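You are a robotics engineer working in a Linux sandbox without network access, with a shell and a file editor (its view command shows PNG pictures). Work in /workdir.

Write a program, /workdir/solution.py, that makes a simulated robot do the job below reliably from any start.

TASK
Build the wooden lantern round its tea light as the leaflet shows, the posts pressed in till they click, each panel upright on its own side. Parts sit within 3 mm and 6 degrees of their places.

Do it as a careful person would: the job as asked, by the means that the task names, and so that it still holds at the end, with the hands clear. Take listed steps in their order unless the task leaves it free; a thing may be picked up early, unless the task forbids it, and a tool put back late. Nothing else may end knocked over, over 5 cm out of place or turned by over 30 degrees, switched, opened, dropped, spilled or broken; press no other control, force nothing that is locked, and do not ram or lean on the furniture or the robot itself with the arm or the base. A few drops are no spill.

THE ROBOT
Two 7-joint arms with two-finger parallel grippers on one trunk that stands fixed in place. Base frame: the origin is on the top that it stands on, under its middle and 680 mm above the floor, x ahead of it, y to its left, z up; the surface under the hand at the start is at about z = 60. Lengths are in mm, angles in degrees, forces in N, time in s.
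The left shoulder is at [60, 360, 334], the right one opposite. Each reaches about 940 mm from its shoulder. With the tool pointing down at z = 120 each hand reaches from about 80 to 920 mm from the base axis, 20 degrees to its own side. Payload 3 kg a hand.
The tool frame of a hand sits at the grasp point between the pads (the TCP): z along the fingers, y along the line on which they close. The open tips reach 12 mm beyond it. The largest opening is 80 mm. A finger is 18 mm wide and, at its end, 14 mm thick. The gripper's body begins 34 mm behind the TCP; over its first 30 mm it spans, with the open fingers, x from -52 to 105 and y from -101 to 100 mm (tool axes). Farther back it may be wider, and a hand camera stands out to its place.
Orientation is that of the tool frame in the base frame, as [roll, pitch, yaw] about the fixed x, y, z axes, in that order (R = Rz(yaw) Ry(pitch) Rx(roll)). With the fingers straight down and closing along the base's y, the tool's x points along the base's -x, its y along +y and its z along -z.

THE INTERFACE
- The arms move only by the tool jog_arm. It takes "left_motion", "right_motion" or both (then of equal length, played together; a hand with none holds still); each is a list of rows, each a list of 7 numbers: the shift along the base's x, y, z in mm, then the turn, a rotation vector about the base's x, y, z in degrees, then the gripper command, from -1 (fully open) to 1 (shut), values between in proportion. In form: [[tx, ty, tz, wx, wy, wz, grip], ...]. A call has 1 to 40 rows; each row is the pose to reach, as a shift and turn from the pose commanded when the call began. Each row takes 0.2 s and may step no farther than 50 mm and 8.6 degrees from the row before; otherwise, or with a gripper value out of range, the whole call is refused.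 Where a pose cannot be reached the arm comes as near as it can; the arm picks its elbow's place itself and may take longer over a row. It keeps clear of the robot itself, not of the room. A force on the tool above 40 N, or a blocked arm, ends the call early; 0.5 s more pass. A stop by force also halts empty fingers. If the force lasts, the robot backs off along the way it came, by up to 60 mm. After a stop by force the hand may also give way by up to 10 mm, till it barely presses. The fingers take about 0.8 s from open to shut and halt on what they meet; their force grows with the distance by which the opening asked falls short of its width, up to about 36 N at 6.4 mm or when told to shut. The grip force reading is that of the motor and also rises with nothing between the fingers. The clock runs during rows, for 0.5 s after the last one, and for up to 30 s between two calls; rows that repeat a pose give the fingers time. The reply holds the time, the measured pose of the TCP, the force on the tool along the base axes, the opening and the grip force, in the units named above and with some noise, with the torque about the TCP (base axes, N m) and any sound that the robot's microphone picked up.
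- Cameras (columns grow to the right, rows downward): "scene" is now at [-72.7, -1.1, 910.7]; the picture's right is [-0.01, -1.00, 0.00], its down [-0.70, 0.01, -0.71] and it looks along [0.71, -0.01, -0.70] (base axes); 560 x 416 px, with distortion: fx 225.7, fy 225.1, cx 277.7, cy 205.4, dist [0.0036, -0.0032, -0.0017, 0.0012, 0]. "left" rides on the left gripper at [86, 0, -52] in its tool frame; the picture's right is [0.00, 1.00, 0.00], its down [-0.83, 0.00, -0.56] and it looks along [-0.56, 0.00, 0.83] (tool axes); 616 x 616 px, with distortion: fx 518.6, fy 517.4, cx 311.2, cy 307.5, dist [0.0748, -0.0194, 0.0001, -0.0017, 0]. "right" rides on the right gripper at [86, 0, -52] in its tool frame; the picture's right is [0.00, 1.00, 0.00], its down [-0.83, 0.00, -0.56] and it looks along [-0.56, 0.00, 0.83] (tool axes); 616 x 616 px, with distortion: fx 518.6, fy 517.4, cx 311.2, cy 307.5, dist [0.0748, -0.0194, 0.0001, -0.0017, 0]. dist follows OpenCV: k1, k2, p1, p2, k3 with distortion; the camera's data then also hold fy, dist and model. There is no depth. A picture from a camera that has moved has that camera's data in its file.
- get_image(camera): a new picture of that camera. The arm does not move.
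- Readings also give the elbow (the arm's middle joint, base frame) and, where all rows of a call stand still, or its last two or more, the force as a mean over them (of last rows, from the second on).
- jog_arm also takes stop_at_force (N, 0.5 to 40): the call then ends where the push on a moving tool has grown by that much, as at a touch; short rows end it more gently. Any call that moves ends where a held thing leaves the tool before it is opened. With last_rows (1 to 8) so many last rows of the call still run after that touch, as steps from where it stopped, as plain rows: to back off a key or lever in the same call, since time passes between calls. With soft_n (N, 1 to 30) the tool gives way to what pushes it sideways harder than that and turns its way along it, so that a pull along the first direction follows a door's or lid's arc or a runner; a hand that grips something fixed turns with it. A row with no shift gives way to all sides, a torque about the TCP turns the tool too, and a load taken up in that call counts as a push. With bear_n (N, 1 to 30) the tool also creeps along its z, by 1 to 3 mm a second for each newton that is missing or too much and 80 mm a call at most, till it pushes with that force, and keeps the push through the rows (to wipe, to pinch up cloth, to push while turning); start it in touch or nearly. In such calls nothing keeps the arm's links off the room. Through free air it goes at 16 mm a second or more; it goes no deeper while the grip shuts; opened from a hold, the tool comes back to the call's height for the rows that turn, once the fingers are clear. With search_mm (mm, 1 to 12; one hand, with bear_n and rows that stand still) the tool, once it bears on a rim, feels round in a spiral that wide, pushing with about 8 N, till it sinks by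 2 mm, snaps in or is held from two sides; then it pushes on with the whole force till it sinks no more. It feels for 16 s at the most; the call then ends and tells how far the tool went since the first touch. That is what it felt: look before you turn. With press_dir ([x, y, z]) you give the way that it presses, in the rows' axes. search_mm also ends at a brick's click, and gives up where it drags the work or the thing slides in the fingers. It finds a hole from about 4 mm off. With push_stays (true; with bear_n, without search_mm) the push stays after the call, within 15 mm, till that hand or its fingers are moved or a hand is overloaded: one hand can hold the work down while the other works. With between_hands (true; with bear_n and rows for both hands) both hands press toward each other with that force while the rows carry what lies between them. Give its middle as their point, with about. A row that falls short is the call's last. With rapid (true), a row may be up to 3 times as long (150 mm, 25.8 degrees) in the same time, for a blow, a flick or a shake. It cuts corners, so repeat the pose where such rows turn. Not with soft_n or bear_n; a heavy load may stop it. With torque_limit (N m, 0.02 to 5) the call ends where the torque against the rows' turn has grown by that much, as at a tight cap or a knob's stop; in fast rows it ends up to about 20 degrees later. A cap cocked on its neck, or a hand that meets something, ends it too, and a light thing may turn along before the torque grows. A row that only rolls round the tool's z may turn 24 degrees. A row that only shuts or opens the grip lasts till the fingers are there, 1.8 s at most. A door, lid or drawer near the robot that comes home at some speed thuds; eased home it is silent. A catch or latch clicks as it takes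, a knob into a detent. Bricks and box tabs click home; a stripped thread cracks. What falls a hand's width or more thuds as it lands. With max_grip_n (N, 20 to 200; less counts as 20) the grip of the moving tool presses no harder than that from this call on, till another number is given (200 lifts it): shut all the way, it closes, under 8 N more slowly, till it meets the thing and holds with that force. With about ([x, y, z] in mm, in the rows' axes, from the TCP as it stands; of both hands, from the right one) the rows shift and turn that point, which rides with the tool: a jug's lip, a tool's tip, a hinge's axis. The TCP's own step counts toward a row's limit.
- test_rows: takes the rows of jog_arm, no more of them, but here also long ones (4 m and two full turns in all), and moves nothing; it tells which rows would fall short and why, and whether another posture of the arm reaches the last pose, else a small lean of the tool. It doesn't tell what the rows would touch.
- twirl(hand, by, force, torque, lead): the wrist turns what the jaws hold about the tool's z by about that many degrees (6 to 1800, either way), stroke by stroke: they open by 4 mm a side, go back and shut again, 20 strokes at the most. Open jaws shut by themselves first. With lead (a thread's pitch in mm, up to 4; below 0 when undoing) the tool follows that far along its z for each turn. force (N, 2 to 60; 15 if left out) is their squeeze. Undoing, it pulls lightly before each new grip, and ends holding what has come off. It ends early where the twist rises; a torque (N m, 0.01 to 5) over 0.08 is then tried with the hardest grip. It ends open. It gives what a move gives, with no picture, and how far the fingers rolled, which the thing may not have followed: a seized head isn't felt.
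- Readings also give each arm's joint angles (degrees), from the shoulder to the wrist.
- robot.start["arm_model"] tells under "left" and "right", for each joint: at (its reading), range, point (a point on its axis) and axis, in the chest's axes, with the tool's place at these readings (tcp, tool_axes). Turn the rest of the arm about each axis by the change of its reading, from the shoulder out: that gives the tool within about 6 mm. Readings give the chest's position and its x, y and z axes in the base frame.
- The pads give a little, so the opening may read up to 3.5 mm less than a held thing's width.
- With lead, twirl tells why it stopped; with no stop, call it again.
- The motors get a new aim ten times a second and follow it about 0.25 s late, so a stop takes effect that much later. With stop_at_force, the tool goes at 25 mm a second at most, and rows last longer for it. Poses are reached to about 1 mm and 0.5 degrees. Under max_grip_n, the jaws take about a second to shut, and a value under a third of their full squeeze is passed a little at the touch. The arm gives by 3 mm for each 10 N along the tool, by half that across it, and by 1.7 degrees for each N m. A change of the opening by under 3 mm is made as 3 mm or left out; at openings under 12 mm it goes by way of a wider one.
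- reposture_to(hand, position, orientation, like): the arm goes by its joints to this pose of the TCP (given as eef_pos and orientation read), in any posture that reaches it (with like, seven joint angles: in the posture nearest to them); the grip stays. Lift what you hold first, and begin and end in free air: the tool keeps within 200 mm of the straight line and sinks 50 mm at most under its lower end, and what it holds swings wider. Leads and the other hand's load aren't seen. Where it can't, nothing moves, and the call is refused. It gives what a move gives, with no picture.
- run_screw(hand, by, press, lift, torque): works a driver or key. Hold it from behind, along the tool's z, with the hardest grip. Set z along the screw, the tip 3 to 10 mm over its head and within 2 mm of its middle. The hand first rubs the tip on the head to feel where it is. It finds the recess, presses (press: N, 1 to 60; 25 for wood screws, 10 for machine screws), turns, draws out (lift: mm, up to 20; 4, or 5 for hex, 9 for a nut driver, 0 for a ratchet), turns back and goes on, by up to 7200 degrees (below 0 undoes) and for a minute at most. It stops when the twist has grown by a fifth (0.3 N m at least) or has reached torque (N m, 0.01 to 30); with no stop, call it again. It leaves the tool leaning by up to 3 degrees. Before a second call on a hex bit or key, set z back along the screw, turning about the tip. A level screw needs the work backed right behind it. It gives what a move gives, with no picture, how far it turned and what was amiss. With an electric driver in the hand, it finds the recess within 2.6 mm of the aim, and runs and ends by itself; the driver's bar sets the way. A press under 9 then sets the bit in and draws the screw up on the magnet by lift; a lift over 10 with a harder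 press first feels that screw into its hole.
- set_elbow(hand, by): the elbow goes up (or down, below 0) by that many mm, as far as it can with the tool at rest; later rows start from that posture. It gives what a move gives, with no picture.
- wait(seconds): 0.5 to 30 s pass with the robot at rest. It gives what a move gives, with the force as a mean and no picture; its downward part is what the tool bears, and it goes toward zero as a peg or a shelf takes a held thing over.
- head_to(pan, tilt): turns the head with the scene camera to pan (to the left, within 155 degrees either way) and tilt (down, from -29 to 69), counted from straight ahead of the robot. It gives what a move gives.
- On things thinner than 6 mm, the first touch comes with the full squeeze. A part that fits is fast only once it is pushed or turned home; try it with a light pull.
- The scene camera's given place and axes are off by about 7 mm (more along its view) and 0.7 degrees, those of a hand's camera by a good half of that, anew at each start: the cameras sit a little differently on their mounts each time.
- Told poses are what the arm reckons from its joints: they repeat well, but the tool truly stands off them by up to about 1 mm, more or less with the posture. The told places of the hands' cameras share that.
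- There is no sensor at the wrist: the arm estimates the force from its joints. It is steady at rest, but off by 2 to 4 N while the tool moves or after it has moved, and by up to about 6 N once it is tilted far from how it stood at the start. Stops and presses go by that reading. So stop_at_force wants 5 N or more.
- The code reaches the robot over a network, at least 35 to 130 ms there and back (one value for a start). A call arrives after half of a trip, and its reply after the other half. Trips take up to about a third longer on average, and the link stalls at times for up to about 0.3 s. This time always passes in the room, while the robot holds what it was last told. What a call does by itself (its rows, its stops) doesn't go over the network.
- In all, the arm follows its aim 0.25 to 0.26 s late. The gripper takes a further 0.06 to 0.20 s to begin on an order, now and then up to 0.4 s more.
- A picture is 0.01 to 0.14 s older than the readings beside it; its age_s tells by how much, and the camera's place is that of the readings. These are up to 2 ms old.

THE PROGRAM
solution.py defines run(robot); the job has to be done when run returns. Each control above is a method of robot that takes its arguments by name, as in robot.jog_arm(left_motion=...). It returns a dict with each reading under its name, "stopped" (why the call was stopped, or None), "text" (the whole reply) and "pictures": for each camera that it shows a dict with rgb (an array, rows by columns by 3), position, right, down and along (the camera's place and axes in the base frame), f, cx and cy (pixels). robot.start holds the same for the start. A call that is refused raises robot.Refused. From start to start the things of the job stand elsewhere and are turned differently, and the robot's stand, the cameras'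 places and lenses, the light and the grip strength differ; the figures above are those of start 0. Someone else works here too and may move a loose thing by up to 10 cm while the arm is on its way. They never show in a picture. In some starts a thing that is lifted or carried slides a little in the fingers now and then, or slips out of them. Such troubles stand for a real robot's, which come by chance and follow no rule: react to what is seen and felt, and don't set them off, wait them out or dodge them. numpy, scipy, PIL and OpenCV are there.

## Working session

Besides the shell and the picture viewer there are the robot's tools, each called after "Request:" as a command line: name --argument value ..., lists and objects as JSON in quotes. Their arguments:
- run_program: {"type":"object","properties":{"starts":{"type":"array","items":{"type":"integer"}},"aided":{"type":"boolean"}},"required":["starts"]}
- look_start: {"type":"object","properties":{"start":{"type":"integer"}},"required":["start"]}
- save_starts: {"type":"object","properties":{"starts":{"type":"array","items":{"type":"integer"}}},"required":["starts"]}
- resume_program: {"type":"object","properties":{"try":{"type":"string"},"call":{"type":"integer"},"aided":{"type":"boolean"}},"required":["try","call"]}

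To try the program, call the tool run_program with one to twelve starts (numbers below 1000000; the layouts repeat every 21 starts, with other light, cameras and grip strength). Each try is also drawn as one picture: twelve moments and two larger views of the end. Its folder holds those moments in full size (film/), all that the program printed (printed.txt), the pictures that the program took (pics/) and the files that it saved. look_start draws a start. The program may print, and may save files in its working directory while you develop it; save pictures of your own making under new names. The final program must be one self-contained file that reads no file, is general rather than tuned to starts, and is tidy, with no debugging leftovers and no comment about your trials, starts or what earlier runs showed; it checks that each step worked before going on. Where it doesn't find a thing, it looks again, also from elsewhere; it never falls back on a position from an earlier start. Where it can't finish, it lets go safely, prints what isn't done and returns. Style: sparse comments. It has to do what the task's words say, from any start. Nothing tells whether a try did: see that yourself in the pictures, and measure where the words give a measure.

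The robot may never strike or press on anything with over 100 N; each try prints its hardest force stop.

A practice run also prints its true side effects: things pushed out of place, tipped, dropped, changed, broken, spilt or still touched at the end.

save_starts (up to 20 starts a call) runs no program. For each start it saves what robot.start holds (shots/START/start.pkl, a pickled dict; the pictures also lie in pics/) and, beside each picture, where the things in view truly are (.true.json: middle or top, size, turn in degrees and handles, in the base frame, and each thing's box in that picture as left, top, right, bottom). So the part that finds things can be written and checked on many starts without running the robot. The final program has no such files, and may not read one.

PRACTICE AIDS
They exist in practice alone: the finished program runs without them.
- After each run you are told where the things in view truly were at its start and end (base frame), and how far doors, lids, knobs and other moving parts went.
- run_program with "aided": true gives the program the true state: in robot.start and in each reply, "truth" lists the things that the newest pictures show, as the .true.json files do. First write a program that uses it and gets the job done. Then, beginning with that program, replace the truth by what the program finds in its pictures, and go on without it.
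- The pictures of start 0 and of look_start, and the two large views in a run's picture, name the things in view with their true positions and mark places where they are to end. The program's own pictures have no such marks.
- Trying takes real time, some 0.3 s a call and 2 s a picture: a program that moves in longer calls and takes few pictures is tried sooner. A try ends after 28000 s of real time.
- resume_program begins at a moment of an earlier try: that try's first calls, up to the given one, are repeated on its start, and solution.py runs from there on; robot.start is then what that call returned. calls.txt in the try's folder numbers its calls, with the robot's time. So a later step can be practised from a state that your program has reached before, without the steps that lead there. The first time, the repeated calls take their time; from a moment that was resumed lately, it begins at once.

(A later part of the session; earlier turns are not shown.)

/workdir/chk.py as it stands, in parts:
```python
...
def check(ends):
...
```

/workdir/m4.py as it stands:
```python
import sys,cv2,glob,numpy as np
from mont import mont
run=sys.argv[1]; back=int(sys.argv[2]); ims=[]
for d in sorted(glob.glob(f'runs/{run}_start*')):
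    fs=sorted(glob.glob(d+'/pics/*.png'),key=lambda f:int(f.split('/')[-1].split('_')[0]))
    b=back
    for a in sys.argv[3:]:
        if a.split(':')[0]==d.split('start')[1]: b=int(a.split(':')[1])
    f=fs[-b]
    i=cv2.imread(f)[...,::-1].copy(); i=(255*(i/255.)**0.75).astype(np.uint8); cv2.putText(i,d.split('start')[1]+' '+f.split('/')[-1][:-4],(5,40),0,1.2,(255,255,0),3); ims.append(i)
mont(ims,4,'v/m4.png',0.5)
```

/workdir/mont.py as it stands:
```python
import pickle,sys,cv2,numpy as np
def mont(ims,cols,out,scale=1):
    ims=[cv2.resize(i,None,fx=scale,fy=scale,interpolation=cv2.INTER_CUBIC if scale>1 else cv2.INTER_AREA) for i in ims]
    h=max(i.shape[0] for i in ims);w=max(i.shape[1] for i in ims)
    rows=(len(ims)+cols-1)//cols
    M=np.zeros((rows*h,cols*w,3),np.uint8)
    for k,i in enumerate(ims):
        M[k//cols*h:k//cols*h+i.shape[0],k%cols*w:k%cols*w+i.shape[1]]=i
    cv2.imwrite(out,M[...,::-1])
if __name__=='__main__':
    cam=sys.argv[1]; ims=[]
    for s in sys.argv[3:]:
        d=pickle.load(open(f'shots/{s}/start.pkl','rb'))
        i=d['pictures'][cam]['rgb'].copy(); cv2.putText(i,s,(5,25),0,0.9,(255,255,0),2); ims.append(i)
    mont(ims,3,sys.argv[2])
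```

View /workdir/v/m4.png

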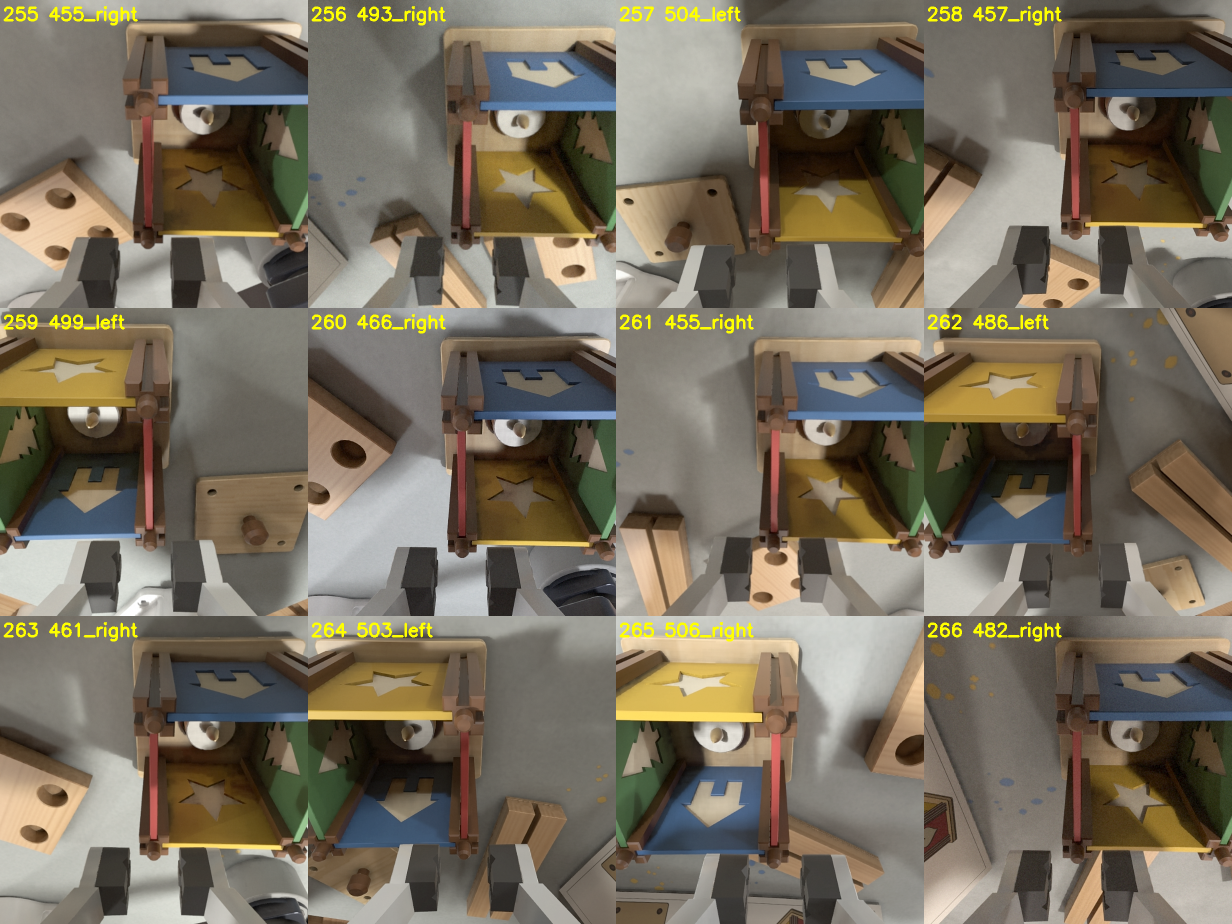

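Request:
run_program --starts '[288,289,290,291,292,293,294,295,296]'

```text
start 288: the program ran to its end; ended at 772 s after 575 calls; force stops 0; side effects: none; picture: runs/042_start288/film.png
truly, at the start (base frame, mm): lantern base middle [859.0, -31.0, 66.0], turned 79.0 degrees; battery tea light middle [725.0, -9.0, 78.0], turned -178.0 degrees; fir panel middle [638.0, 79.0, 109.0], turned 95.0 degrees; house panel middle [628.0, 182.0, 109.0], turned 95.0 degrees; star panel middle [669.0, -223.0, 109.0], turned 105.0 degrees; heart panel middle [642.0, -122.0, 109.0], turned 105.0 degrees; lantern roof middle [814.0, 223.0, 77.0], turned 179.0 degrees; corner post middle [844.0, -232.0, 118.0], turned 91.0 degrees; corner post middle [784.0, -234.0, 118.0], turned 91.0 degrees; corner post middle [842.0, -172.0, 118.0], turned 91.0 degrees; corner post middle [782.0, -174.0, 118.0], turned 91.0 degrees; leaflet middle [461.0, 8.0, 193.0], turned 89.0 degrees; panel holder middle [656.0, -172.0, 71.0], turned 105.0 degrees; panel holder middle [633.0, 131.0, 71.0], turned 95.0 degrees; letter t type middle [695.0, -410.0, 72.0], turned 83.0 degrees; brass heart middle [683.0, -470.0, 72.0], turned 94.0 degrees
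truly, at the end (base frame, mm): lantern base middle [742.0, -7.0, 66.0], turned 74.0 degrees; house panel middle [701.0, 5.0, 117.0], turned 74.0 degrees; lantern roof middle [742.0, -6.0, 179.0], turned 165.0 degrees; corner post middle [713.0, 45.0, 117.0], turned 74.0 degrees; corner post middle [793.0, 23.0, 117.0], turned -16.0 degrees; corner post middle [690.0, -36.0, 117.0], turned 73.0 degrees; corner post middle [771.0, -58.0, 117.0], turned 75.0 degrees; leaflet middle [506.0, -650.0, 193.0], turned 90.0 degrees
Setback: the roof has slid in the fingers.
The lantern is built.

start 289: the program ran to its end; ended at 720 s after 533 calls; force stops 0; side effects: none; picture: runs/042_start289/film.png
truly, at the start (base frame, mm): lantern base middle [149.0, -5.0, 6.0], turned -127.0 degrees; battery tea light middle [221.0, -365.0, 18.0], turned -21.0 degrees; fir panel middle [443.0, -127.0, 49.0], turned -93.0 degrees; house panel middle [437.0, -231.0, 49.0], turned -93.0 degrees; star panel middle [378.0, 141.0, 49.0], turned -100.0 degrees; heart panel middle [360.0, 39.0, 49.0], turned -100.0 degrees; lantern roof middle [199.0, -209.0, 17.0], turned 7.0 degrees; corner post middle [204.0, 203.0, 58.0], turned -87.0 degrees; corner post middle [264.0, 207.0, 58.0], turned -87.0 degrees; corner post middle [207.0, 144.0, 58.0], turned -87.0 degrees; corner post middle [267.0, 147.0, 58.0], turned -87.0 degrees; panel holder middle [440.0, -179.0, 11.0], turned -93.0 degrees; letter t type middle [355.0, 360.0, 12.0], turned -97.0 degrees; leaflet middle [596.0, -1.0, 133.0], turned -89.0 degrees; brass heart middle [367.0, 420.0, 12.0], turned -86.0 degrees; panel holder middle [369.0, 90.0, 11.0], turned -100.0 degrees
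truly, at the end (base frame, mm): lantern base middle [313.0, -79.0, 6.0], turned -127.0 degrees; fir panel middle [279.0, -54.0, 57.0], turned -127.0 degrees; heart panel middle [346.0, -104.0, 57.0], turned -127.0 degrees; lantern roof middle [313.0, -80.0, 119.0], turned -37.0 degrees; corner post middle [371.0, -71.0, 57.0], turned 53.0 degrees; corner post middle [304.0, -21.0, 57.0], turned -127.0 degrees; corner post middle [321.0, -138.0, 57.0], turned -36.0 degrees; corner post middle [254.0, -88.0, 57.0], turned -36.0 degrees; leaflet middle [544.0, 600.0, 133.0], turned -90.0 degrees
Setback: the post has slid in the fingers.
The lantern is built.

start 290: the program ran to its end; ended at 1005 s after 690 calls; force stops 0; side effects: none; picture: runs/042_start290/film.png
truly, at the start (base frame, mm): lantern base middle [856.0, 55.0, 66.0], turned 142.0 degrees; battery tea light middle [644.0, 31.0, 78.0], turned 56.0 degrees; fir panel middle [631.0, 144.0, 109.0], turned 86.0 degrees; house panel middle [638.0, 248.0, 109.0], turned 86.0 degrees; star panel middle [632.0, -233.0, 109.0], turned 91.0 degrees; heart panel middle [630.0, -129.0, 109.0], turned 91.0 degrees; lantern roof middle [835.0, 289.0, 77.0], turned -99.0 degrees; corner post middle [787.0, -173.0, 118.0], turned 106.0 degrees; corner post middle [730.0, -191.0, 118.0], turned 106.0 degrees; corner post middle [770.0, -116.0, 118.0], turned 106.0 degrees; corner post middle [713.0, -133.0, 118.0], turned 106.0 degrees; panel holder middle [634.0, 196.0, 71.0], turned 86.0 degrees; panel holder middle [631.0, -181.0, 71.0], turned 91.0 degrees; leaflet middle [469.0, 12.0, 193.0], turned 93.0 degrees; letter t type middle [695.0, -410.0, 72.0], turned 83.0 degrees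; post holder middle [750.0, -153.0, 71.0], turned 106.0 degrees
truly, at the end (base frame, mm): lantern base middle [739.0, 6.0, 66.0], turned 157.0 degrees; house panel middle [701.0, 23.0, 117.0], turned 67.0 degrees; heart panel middle [723.0, -32.0, 117.0], turned 157.0 degrees; lantern roof middle [739.0, 6.0, 179.0], turned -113.0 degrees; corner post middle [761.0, -49.0, 117.0], turned 157.0 degrees; corner post middle [717.0, 61.0, 117.0], turned 157.0 degrees; corner post middle [684.0, -16.0, 117.0], turned 157.0 degrees; corner post middle [794.0, 28.0, 117.0], turned 157.0 degrees; leaflet middle [506.0, -650.0, 193.0], turned 90.0 degrees
Setback: the star did not go into its seat.
Setback: the star did not go into its seat.
Setback: the star did not go into its seat.
The lantern is built.

start 291: the program ran to its end; ended at 655 s after 481 calls; force stops 0; side effects: none; picture: runs/042_start291/film.png
truly, at the start (base frame, mm): lantern base middle [155.0, -144.0, 6.0], turned 25.0 degrees; battery tea light middle [194.0, -7.0, 18.0], turned 120.0 degrees; fir panel middle [419.0, -231.0, 49.0], turned -96.0 degrees; house panel middle [408.0, -334.0, 49.0], turned -96.0 degrees; star panel middle [399.0, 94.0, 49.0], turned -119.0 degrees; heart panel middle [348.0, 3.0, 49.0], turned -119.0 degrees; lantern roof middle [271.0, -325.0, 17.0], turned -22.0 degrees; corner post middle [190.0, 203.0, 58.0], turned -127.0 degrees; corner post middle [238.0, 167.0, 58.0], turned -127.0 degrees; corner post middle [154.0, 155.0, 58.0], turned -127.0 degrees; corner post middle [202.0, 119.0, 58.0], turned -127.0 degrees; leaflet middle [592.0, -119.0, 133.0], turned -86.0 degrees; panel holder middle [414.0, -282.0, 11.0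], turned -96.0 degrees; panel holder middle [374.0, 49.0, 11.0], turned -119.0 degrees
truly, at the end (base frame, mm): lantern base middle [231.0, -36.0, 6.0], turned 25.0 degrees; fir panel middle [249.0, -74.0, 57.0], turned -155.0 degrees; star panel middle [193.0, -54.0, 57.0], turned -64.0 degrees; lantern roof middle [231.0, -36.0, 119.0], turned -155.0 degrees; corner post middle [287.0, -56.0, 57.0], turned -64.0 degrees; corner post middle [211.0, -92.0, 57.0], turned -64.0 degrees; corner post middle [251.0, 20.0, 57.0], turned -65.0 degrees; corner post middle [175.0, -16.0, 57.0], turned -155.0 degrees; leaflet middle [544.0, 600.0, 133.0], turned -90.0 degrees
The lantern is built.

start 292: the program ran to its end; ended at 830 s after 568 calls; force stops 0; side effects: none; picture: runs/042_start292/film.png
truly, at the start (base frame, mm): lantern base middle [196.0, -96.0, 6.0], turned -61.0 degrees; battery tea light middle [367.0, -149.0, 18.0], turned 1.0 degrees; fir panel middle [435.0, -257.0, 49.0], turned -88.0 degrees; house panel middle [439.0, -361.0, 49.0], turned -88.0 degrees; star panel middle [371.0, 215.0, 49.0], turned -75.0 degrees; heart panel middle [399.0, 114.0, 49.0], turned -75.0 degrees; lantern roof middle [281.0, -273.0, 17.0], turned -47.0 degrees; corner post middle [136.0, 120.0, 58.0], turned -53.0 degrees; corner post middle [184.0, 156.0, 58.0], turned -53.0 degrees; corner post middle [173.0, 72.0, 58.0], turned -53.0 degrees; corner post middle [220.0, 109.0, 58.0], turned -53.0 degrees; leaflet middle [600.0, -51.0, 133.0], turned -87.0 degrees; panel holder middle [437.0, -309.0, 11.0], turned -88.0 degrees; panel holder middle [385.0, 164.0, 11.0], turned -75.0 degrees; letter t type middle [355.0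, 360.0, 12.0], turned -97.0 degrees
truly, at the end (base frame, mm): lantern base middle [374.0, -35.0, 6.0], turned -67.0 degrees; heart panel middle [336.0, -51.0, 57.0], turned -67.0 degrees; lantern roof middle [375.0, -35.0, 119.0], turned 24.0 degrees; corner post middle [397.0, 20.0, 57.0], turned 23.0 degrees; corner post middle [430.0, -57.0, 57.0], turned -157.0 degrees; corner post middle [319.0, -13.0, 57.0], turned -67.0 degrees; corner post middle [352.0, -90.0, 57.0], turned -67.0 degrees; leaflet middle [544.0, 600.0, 133.0], turned -90.0 degrees
Setback: the post slipped out of the fingers.
The lantern is built.

start 293: the program ran to its end; ended at 690 s after 530 calls; force stops 0; side effects: none; picture: runs/042_start293/film.png
truly, at the start (base frame, mm): lantern base middle [851.0, -40.0, 66.0], turned 44.0 degrees; battery tea light middle [815.0, 112.0, 78.0], turned -16.0 degrees; fir panel middle [635.0, 216.0, 109.0], turned 101.0 degrees; house panel middle [615.0, 318.0, 109.0], turned 101.0 degrees; star panel middle [602.0, -190.0, 109.0], turned 89.0 degrees; heart panel middle [604.0, -86.0, 109.0], turned 89.0 degrees; lantern roof middle [831.0, 254.0, 77.0], turned 157.0 degrees; corner post middle [782.0, -239.0, 118.0], turned 86.0 degrees; corner post middle [722.0, -235.0, 118.0], turned 86.0 degrees; corner post middle [787.0, -179.0, 118.0], turned 86.0 degrees; corner post middle [727.0, -175.0, 118.0], turned 86.0 degrees; leaflet middle [448.0, 30.0, 193.0], turned 93.0 degrees; panel holder middle [625.0, 267.0, 71.0], turned 101.0 degrees; panel holder middle [603.0, -138.0, 71.0], turned 89.0 degrees; letter t type middle [695.0, -410.0, 72.0], turned 83.0 degrees; brass heart middle [683.0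, -470.0, 72.0], turned 94.0 degrees
truly, at the end (base frame, mm): lantern base middle [658.0, 35.0, 66.0], turned 45.0 degrees; star panel middle [629.0, 6.0, 117.0], turned 135.0 degrees; heart panel middle [629.0, 65.0, 117.0], turned 45.0 degrees; lantern roof middle [659.0, 35.0, 179.0], turned 135.0 degrees; corner post middle [658.0, -24.0, 117.0], turned 135.0 degrees; corner post middle [718.0, 35.0, 117.0], turned 135.0 degrees; corner post middle [599.0, 35.0, 117.0], turned 135.0 degrees; corner post middle [658.0, 95.0, 117.0], turned 136.0 degrees; leaflet middle [506.0, -650.0, 193.0], turned 90.0 degrees
Setback: the roof is not where it was.
The lantern is built.

start 294: the program ran to its end; ended at 684 s after 494 calls; force stops 0; side effects: none; picture: runs/042_start294/film.png
truly, at the start (base frame, mm): lantern base middle [876.0, 58.0, 66.0], turned 86.0 degrees; battery tea light middle [664.0, -14.0, 78.0], turned 26.0 degrees; fir panel middle [622.0, 153.0, 109.0], turned 96.0 degrees; house panel middle [612.0, 257.0, 109.0], turned 96.0 degrees; star panel middle [663.0, -257.0, 109.0], turned 111.0 degrees; heart panel middle [625.0, -160.0, 109.0], turned 111.0 degrees; lantern roof middle [841.0, 255.0, 77.0], turned -40.0 degrees; corner post middle [838.0, -247.0, 118.0], turned 93.0 degrees; corner post middle [778.0, -250.0, 118.0], turned 93.0 degrees; corner post middle [835.0, -187.0, 118.0], turned 93.0 degrees; corner post middle [775.0, -190.0, 118.0], turned 93.0 degrees; letter t type middle [695.0, -410.0, 72.0], turned 83.0 degrees; panel holder middle [644.0, -209.0, 71.0], turned 111.0 degrees; brass heart middle [683.0, -470.0, 72.0], turned 94.0 degrees; panel holder middle [617.0, 205.0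, 71.0], turned 96.0 degrees; letter e type middle [795.0, -400.0, 72.0], turned 99.0 degrees
truly, at the end (base frame, mm): lantern base middle [725.0, 77.0, 66.0], turned 86.0 degrees; house panel middle [728.0, 119.0, 117.0], turned 176.0 degrees; heart panel middle [684.0, 80.0, 117.0], turned 86.0 degrees; lantern roof middle [726.0, 77.0, 179.0], turned -94.0 degrees; corner post middle [686.0, 122.0, 117.0], turned 87.0 degrees; corner post middle [770.0, 116.0, 117.0], turned -4.0 degrees; corner post middle [681.0, 38.0, 117.0], turned 87.0 degrees; corner post middle [765.0, 32.0, 117.0], turned 87.0 degrees; leaflet middle [506.0, -650.0, 193.0], turned 90.0 degrees
The lantern is built.

start 295: the program ran to its end; ended at 673 s after 494 calls; force stops 0; side effects: none; picture: runs/042_start295/film.png
truly, at the start (base frame, mm): lantern base middle [176.0, -39.0, 6.0], turned 126.0 degrees; battery tea light middle [409.0, -80.0, 18.0], turned -34.0 degrees; fir panel middle [457.0, -185.0, 49.0], turned -95.0 degrees; house panel middle [448.0, -289.0, 49.0], turned -95.0 degrees; star panel middle [380.0, 179.0, 49.0], turned -74.0 degrees; heart panel middle [408.0, 79.0, 49.0], turned -74.0 degrees; lantern roof middle [228.0, -218.0, 17.0], turned -103.0 degrees; corner post middle [177.0, 159.0, 58.0], turned -68.0 degrees; corner post middle [233.0, 182.0, 58.0], turned -68.0 degrees; corner post middle [200.0, 104.0, 58.0], turned -68.0 degrees; corner post middle [255.0, 126.0, 58.0], turned -68.0 degrees; leaflet middle [614.0, -60.0, 133.0], turned -90.0 degrees; panel holder middle [452.0, -237.0, 11.0], turned -95.0 degrees; letter t type middle [355.0, 360.0, 12.0], turned -97.0 degrees; leaflet middle [544.0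, 600.0, 133.0], turned -90.0 degrees; panel holder middle [394.0, 129.0, 11.0], turned -74.0 degrees
truly, at the end (base frame, mm): lantern base middle [381.0, -82.0, 6.0], turned 128.0 degrees; fir panel middle [348.0, -108.0, 57.0], turned -52.0 degrees; star panel middle [355.0, -49.0, 57.0], turned -142.0 degrees; lantern roof middle [381.0, -82.0, 119.0], turned -52.0 degrees; corner post middle [440.0, -89.0, 57.0], turned -141.0 degrees; corner post middle [373.0, -141.0, 57.0], turned -142.0 degrees; corner post middle [388.0, -23.0, 57.0], turned -52.0 degrees; corner post middle [322.0, -75.0, 57.0], turned -142.0 degrees; leaflet middle [544.0, 600.0, 133.0], turned -90.0 degrees
The lantern is built.

start 296: the program ran to its end; ended at 786 s after 547 calls; force stops 0; side effects: none; picture: runs/042_start296/film.png
truly, at the start (base frame, mm): lantern base middle [776.0, 89.0, 66.0], turned -64.0 degrees; battery tea light middle [641.0, 2.0, 78.0], turned -134.0 degrees; fir panel middle [624.0, 174.0, 109.0], turned 98.0 degrees; house panel middle [610.0, 278.0, 109.0], turned 98.0 degrees; star panel middle [601.0, -218.0, 109.0], turned 87.0 degrees; heart panel middle [607.0, -114.0, 109.0], turned 87.0 degrees; lantern roof middle [832.0, 257.0, 77.0], turned -157.0 degrees; corner post middle [802.0, -242.0, 118.0], turned 103.0 degrees; corner post middle [744.0, -255.0, 118.0], turned 103.0 degrees; corner post middle [789.0, -183.0, 118.0], turned 103.0 degrees; corner post middle [730.0, -197.0, 118.0], turned 103.0 degrees; panel holder middle [604.0, -166.0, 71.0], turned 87.0 degrees; leaflet middle [436.0, 10.0, 193.0], turned 90.0 degrees; panel holder middle [617.0, 226.0, 71.0], turned 98.0 degrees;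 post holder middle [766.0, -219.0, 71.0], turned 103.0 degrees; letter t type middle [695.0, -410.0, 72.0], turned 83.0 degrees
truly, at the end (base frame, mm): lantern base middle [628.0, 27.0, 66.0], turned -65.0 degrees; heart panel middle [590.0, 9.0, 117.0], turned 115.0 degrees; lantern roof middle [629.0, 27.0, 179.0], turned -155.0 degrees; corner post middle [608.0, -29.0, 117.0], turned 114.0 degrees; corner post middle [573.0, 48.0, 117.0], turned -66.0 degrees; corner post middle [684.0, 6.0, 117.0], turned 115.0 degrees; corner post middle [649.0, 83.0, 117.0], turned 115.0 degrees; leaflet middle [506.0, -650.0, 193.0], turned 90.0 degrees
Setback: the post slipped out of the fingers.
Setback: the post slipped out of the fingers.
The lantern is built.
```

```bash
cd /workdir && cat > chk3.py <<'E'
from chk import check
check({
288:"base 742,-7,66,74; house 701,5,117,74; roof 742,-6,179,165; post 713,45,117,74; post 793,23,117,-16; post 690,-36,117,73; post 771,-58,117,75",
289:"base 313,-79,6,-127; fir 279,-54,57,-127; heart 346,-104,57,-127; roof 313,-80,119,-37; post 371,-71,57,53; post 304,-21,57,-127; post 321,-138,57,-36; post 254,-88,57,-36",
290:"base 739,6,66,157; house 701,23,117,67; heart 723,-32,117,157; roof 739,6,179,-113; post 761,-49,117,157; post 717,61,117,157; post 684,-16,117,157; post 794,28,117,157",
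291:"base 231,-36,6,25; fir 249,-74,57,-155; star 193,-54,57,-64; roof 231,-36,119,-155; post 287,-56,57,-64; post 211,-92,57,-64; post 251,20,57,-65; post 175,-16,57,-155",
292:"base 374,-35,6,-67; heart 336,-51,57,-67; roof 375,-35,119,24; post 397,20,57,23; post 430,-57,57,-157; post 319,-13,57,-67; post 352,-90,57,-67",
293:"base 658,35,66,45; star 629,6,117,135; heart 629,65,117,45; roof 659,35,179,135; post 658,-24,117,135; post 718,35,117,135; post 599,35,117,135; post 658,95,117,136",
294:"base 725,77,66,86; house 728,119,117,176; heart 684,80,117,86; roof 726,77,179,-94; post 686,122,117,87; post 770,116,117,-4; post 681,38,117,87; post 765,32,117,87",
295:"base 381,-82,6,128; fir 348,-108,57,-52; star 355,-49,57,-142; roof 381,-82,119,-52; post 440,-89,57,-141; post 373,-141,57,-142; post 388,-23,57,-52; post 322,-75,57,-142",
296:"base 628,27,66,-65; heart 590,9,117,115; roof 629,27,179,-155; post 608,-29,117,114; post 573,48,117,-66; post 684,6,117,115; post 649,83,117,115"})
E
python chk3.py; for s in 288 290 293; do echo $s $(ls runs/042_start$s/pics/*.png | xargs -n1 basename | sed 's/.png//;s/_left/L/;s/_right/R/' | tail -$([ $s = 290 ] && echo 70 || echo 24)); done; cat runs/04[12]_*/printed.txt | sort | uniq -c; md5sum solution.py runs/042_start296/solution.py
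```

```text
288 worst 1.5 mm 1 deg order ok {'house': 1}
289 worst 1.1 mm 1 deg order ok {'fir': 3, 'heart': 1}
290 worst 0.9 mm 0 deg order ok {'house': 0, 'heart': 1}
291 worst 0.4 mm 1 deg order ok {'fir': 3, 'star': 2}
292 worst 1.0 mm 1 deg order ok {'heart': 3}
293 worst 1.0 mm 1 deg order ok {'star': 2, 'heart': 1}
294 worst 1.0 mm 1 deg order ok {'house': 0, 'heart': 1}
295 worst 0.8 mm 1 deg order ok {'fir': 1, 'star': 0}
296 worst 1.1 mm 1 deg order ok {'heart': 3}
288 474R 479R 492R 497R 500R 503R 513R 516R 521R 534R 540L 543L 546L 565L 569L 572L 577L 581L 584L 587L 597L 600L 605L 618L
290 355L 361L 375L 379L 383L 386L 395L 398L 403L 418L 424R 427R 431R 441R 444R 449R 460R 469R 472R 477R 480R 484R 487R 490R 498R 502R 507R 517R 527R 530R 534R 537R 541R 544R 547R 551R 554R 557R 568R 571R 576R 586R 596R 599R 603R 606R 609R 613R 616R 620R 623R 626R 634R 637R 640R 652R 656R 659R 662R 672R 675R 680R 695R 701L 704L 707L 718L 722L 727L 737L
293 441R 444R 449R 462R 466R 470R 473R 483R 486R 491R 505R 511L 514L 518L 522L 526L 530L 533L 536L 539L 550L 553L 558L 570L
      1 Setback: the fir is not where it was.
      2 Setback: the post has slid in the fingers.
      6 Setback: the post slipped out of the fingers.
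      1 Setback: the roof has slid in the fingers.
      1 Setback: the roof is not where it was.
      1 Setback: the roof slipped out of the fingers.
      3 Setback: the star did not go into its seat.
      1 Setback: the tea light is not where it was.
     21 The lantern is built.
eb26e858d0dc73bddb1558ec533d8f54  solution.py
eb26e858d0dc73bddb1558ec533d8f54  runs/042_start296/solution.py
```

```bash
cd /workdir && python m4.py 042 8 288:15 293:14 && python - <<'E'
import cv2,glob
from mont import mont
ims=[]
for n in (431,449,460,490,507,517,557,576,586,662,680,695):
    f=glob.glob(f'runs/042_start290/pics/{n}_*.png')[0]; i=cv2.imread(f)[...,::-1].copy(); cv2.putText(i,str(n),(5,45),0,1.4,(255,0,255),3); ims.append(i)
mont(ims,6,'v/m3.png',0.42)
E
cut -d' ' -f1,2,4 runs/042_start290/calls.txt | awk '$2>0' | sed -n '1p' >/dev/null
```

```text
(no output)
```

View /workdir/v/m4.png

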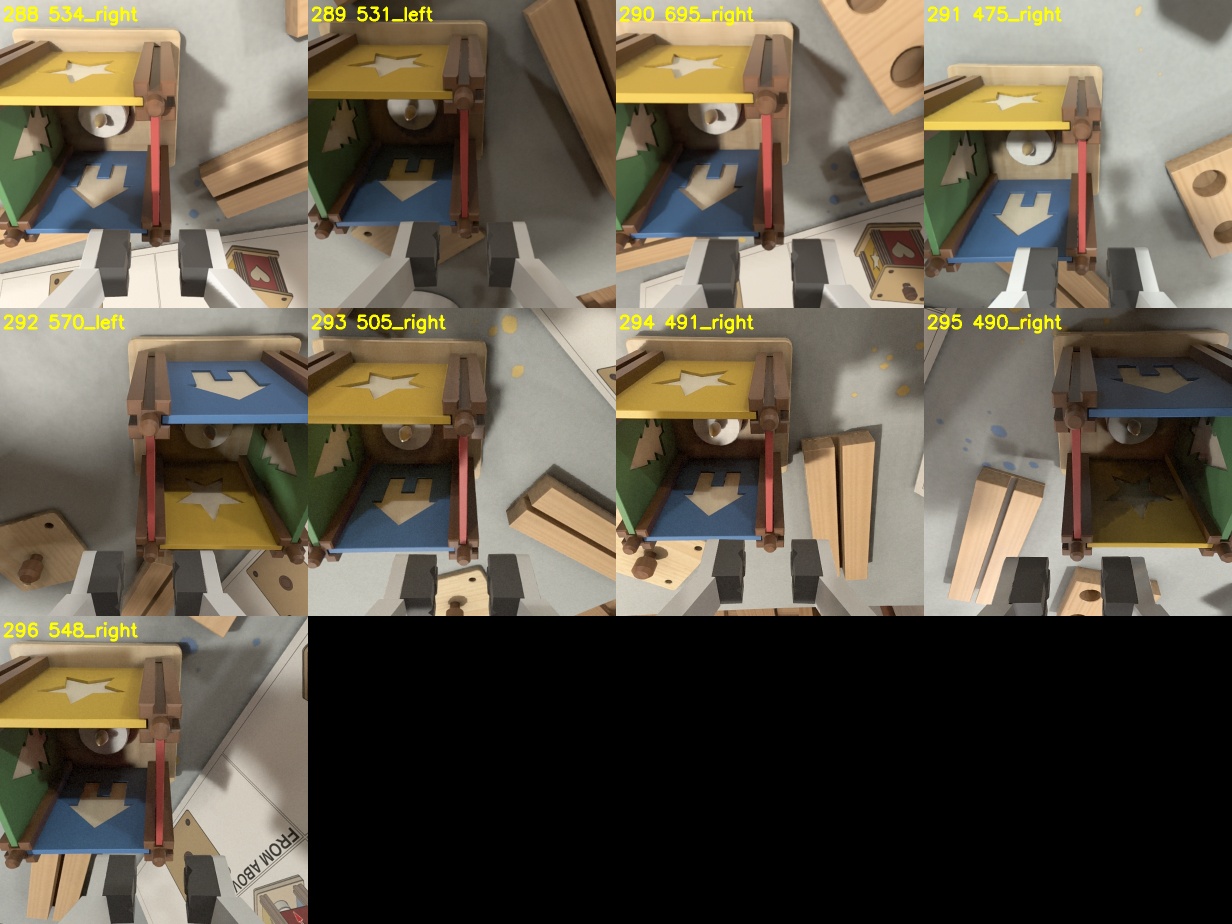

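View /workdir/v/m3.png

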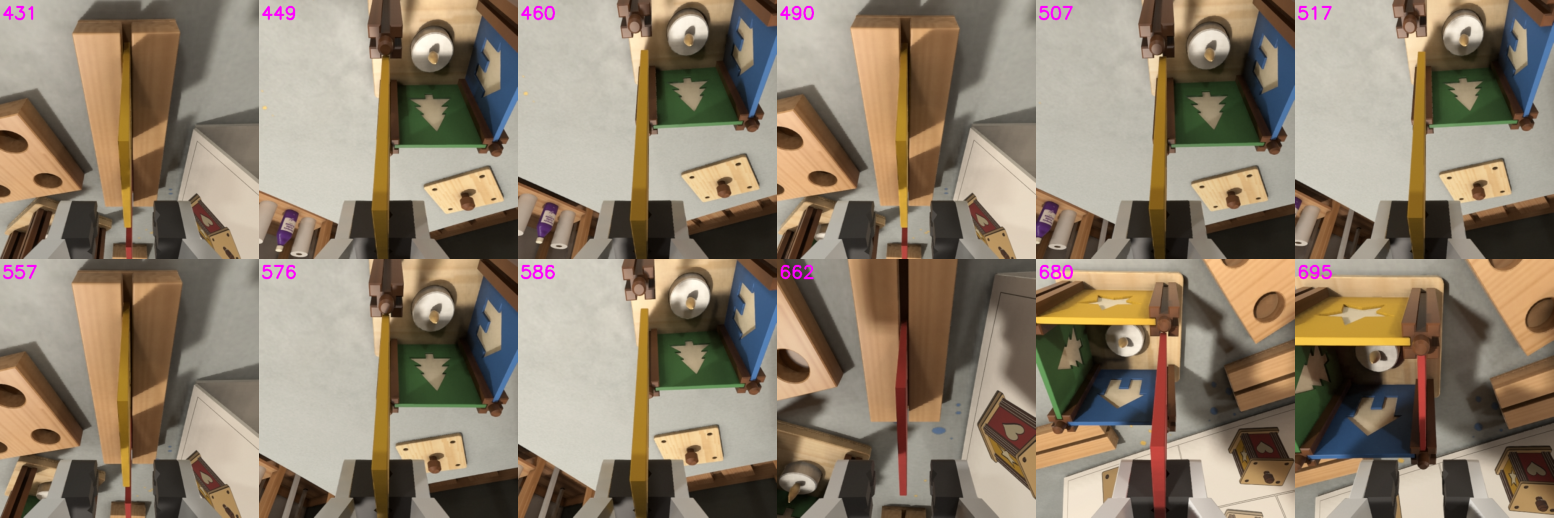

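```bash
cd /workdir && python -m py_compile solution.py && cmp solution.py runs/042_start296/solution.py && echo same; grep -nE '^(import|from) ' solution.py | cut -d: -f2 | tr '\n' ';'; echo; grep -nE '(^|[^._a-z])open\(|np\.load|imread|imwrite|pickle|truth|\bnote\(|\bkeep\(' solution.py; grep -n 'print(' solution.py; grep -oE '  # .*' solution.py; pgrep -fa 'python t[0-9]'
```

```text
same
import collections;import functools;import itertools;import cv2;import numpy as np;from scipy.ndimage import gaussian_filter, gaussian_filter1d, map_coordinates, maximum_filter;from scipy.sparse.csgraph import dijkstra;from scipy.spatial import cKDTree;from scipy.spatial.distance import cdist;from scipy.spatial.transform import Rotation;
1238:    def open(self, opening):
2194:        print("Not done: " + ", ".join(todo) + "." if todo else "The lantern is built.")
2202:        print(f"Setback: {trouble}.")
  # point, direction, normals of the two faces, whether only seen as an outline
  # middle, half size
  # points that show the part's own hue from every side
  # the right half of each, from the top down
  # where it was taken from; the pictures that it was found in after a fall
  # middle, tolerance, least saturation
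  # height and tilt in which a round or flat part may come to rest
  # the other hand may have found it, and the two disagree a little
  # pressed on with shut fingers
  # thin plastic
  # for fallen parts: points to hold, tool axes to swing round from, depths short of the points, width, opening
  # as in the leaflet: anticlockwise, seen from above
  # turning it needs a post to hold
  # a leaning roof would topple onto its knob
  # it fills that hand's picture
  # it may lean in its holder
  # so that room is made for it
```

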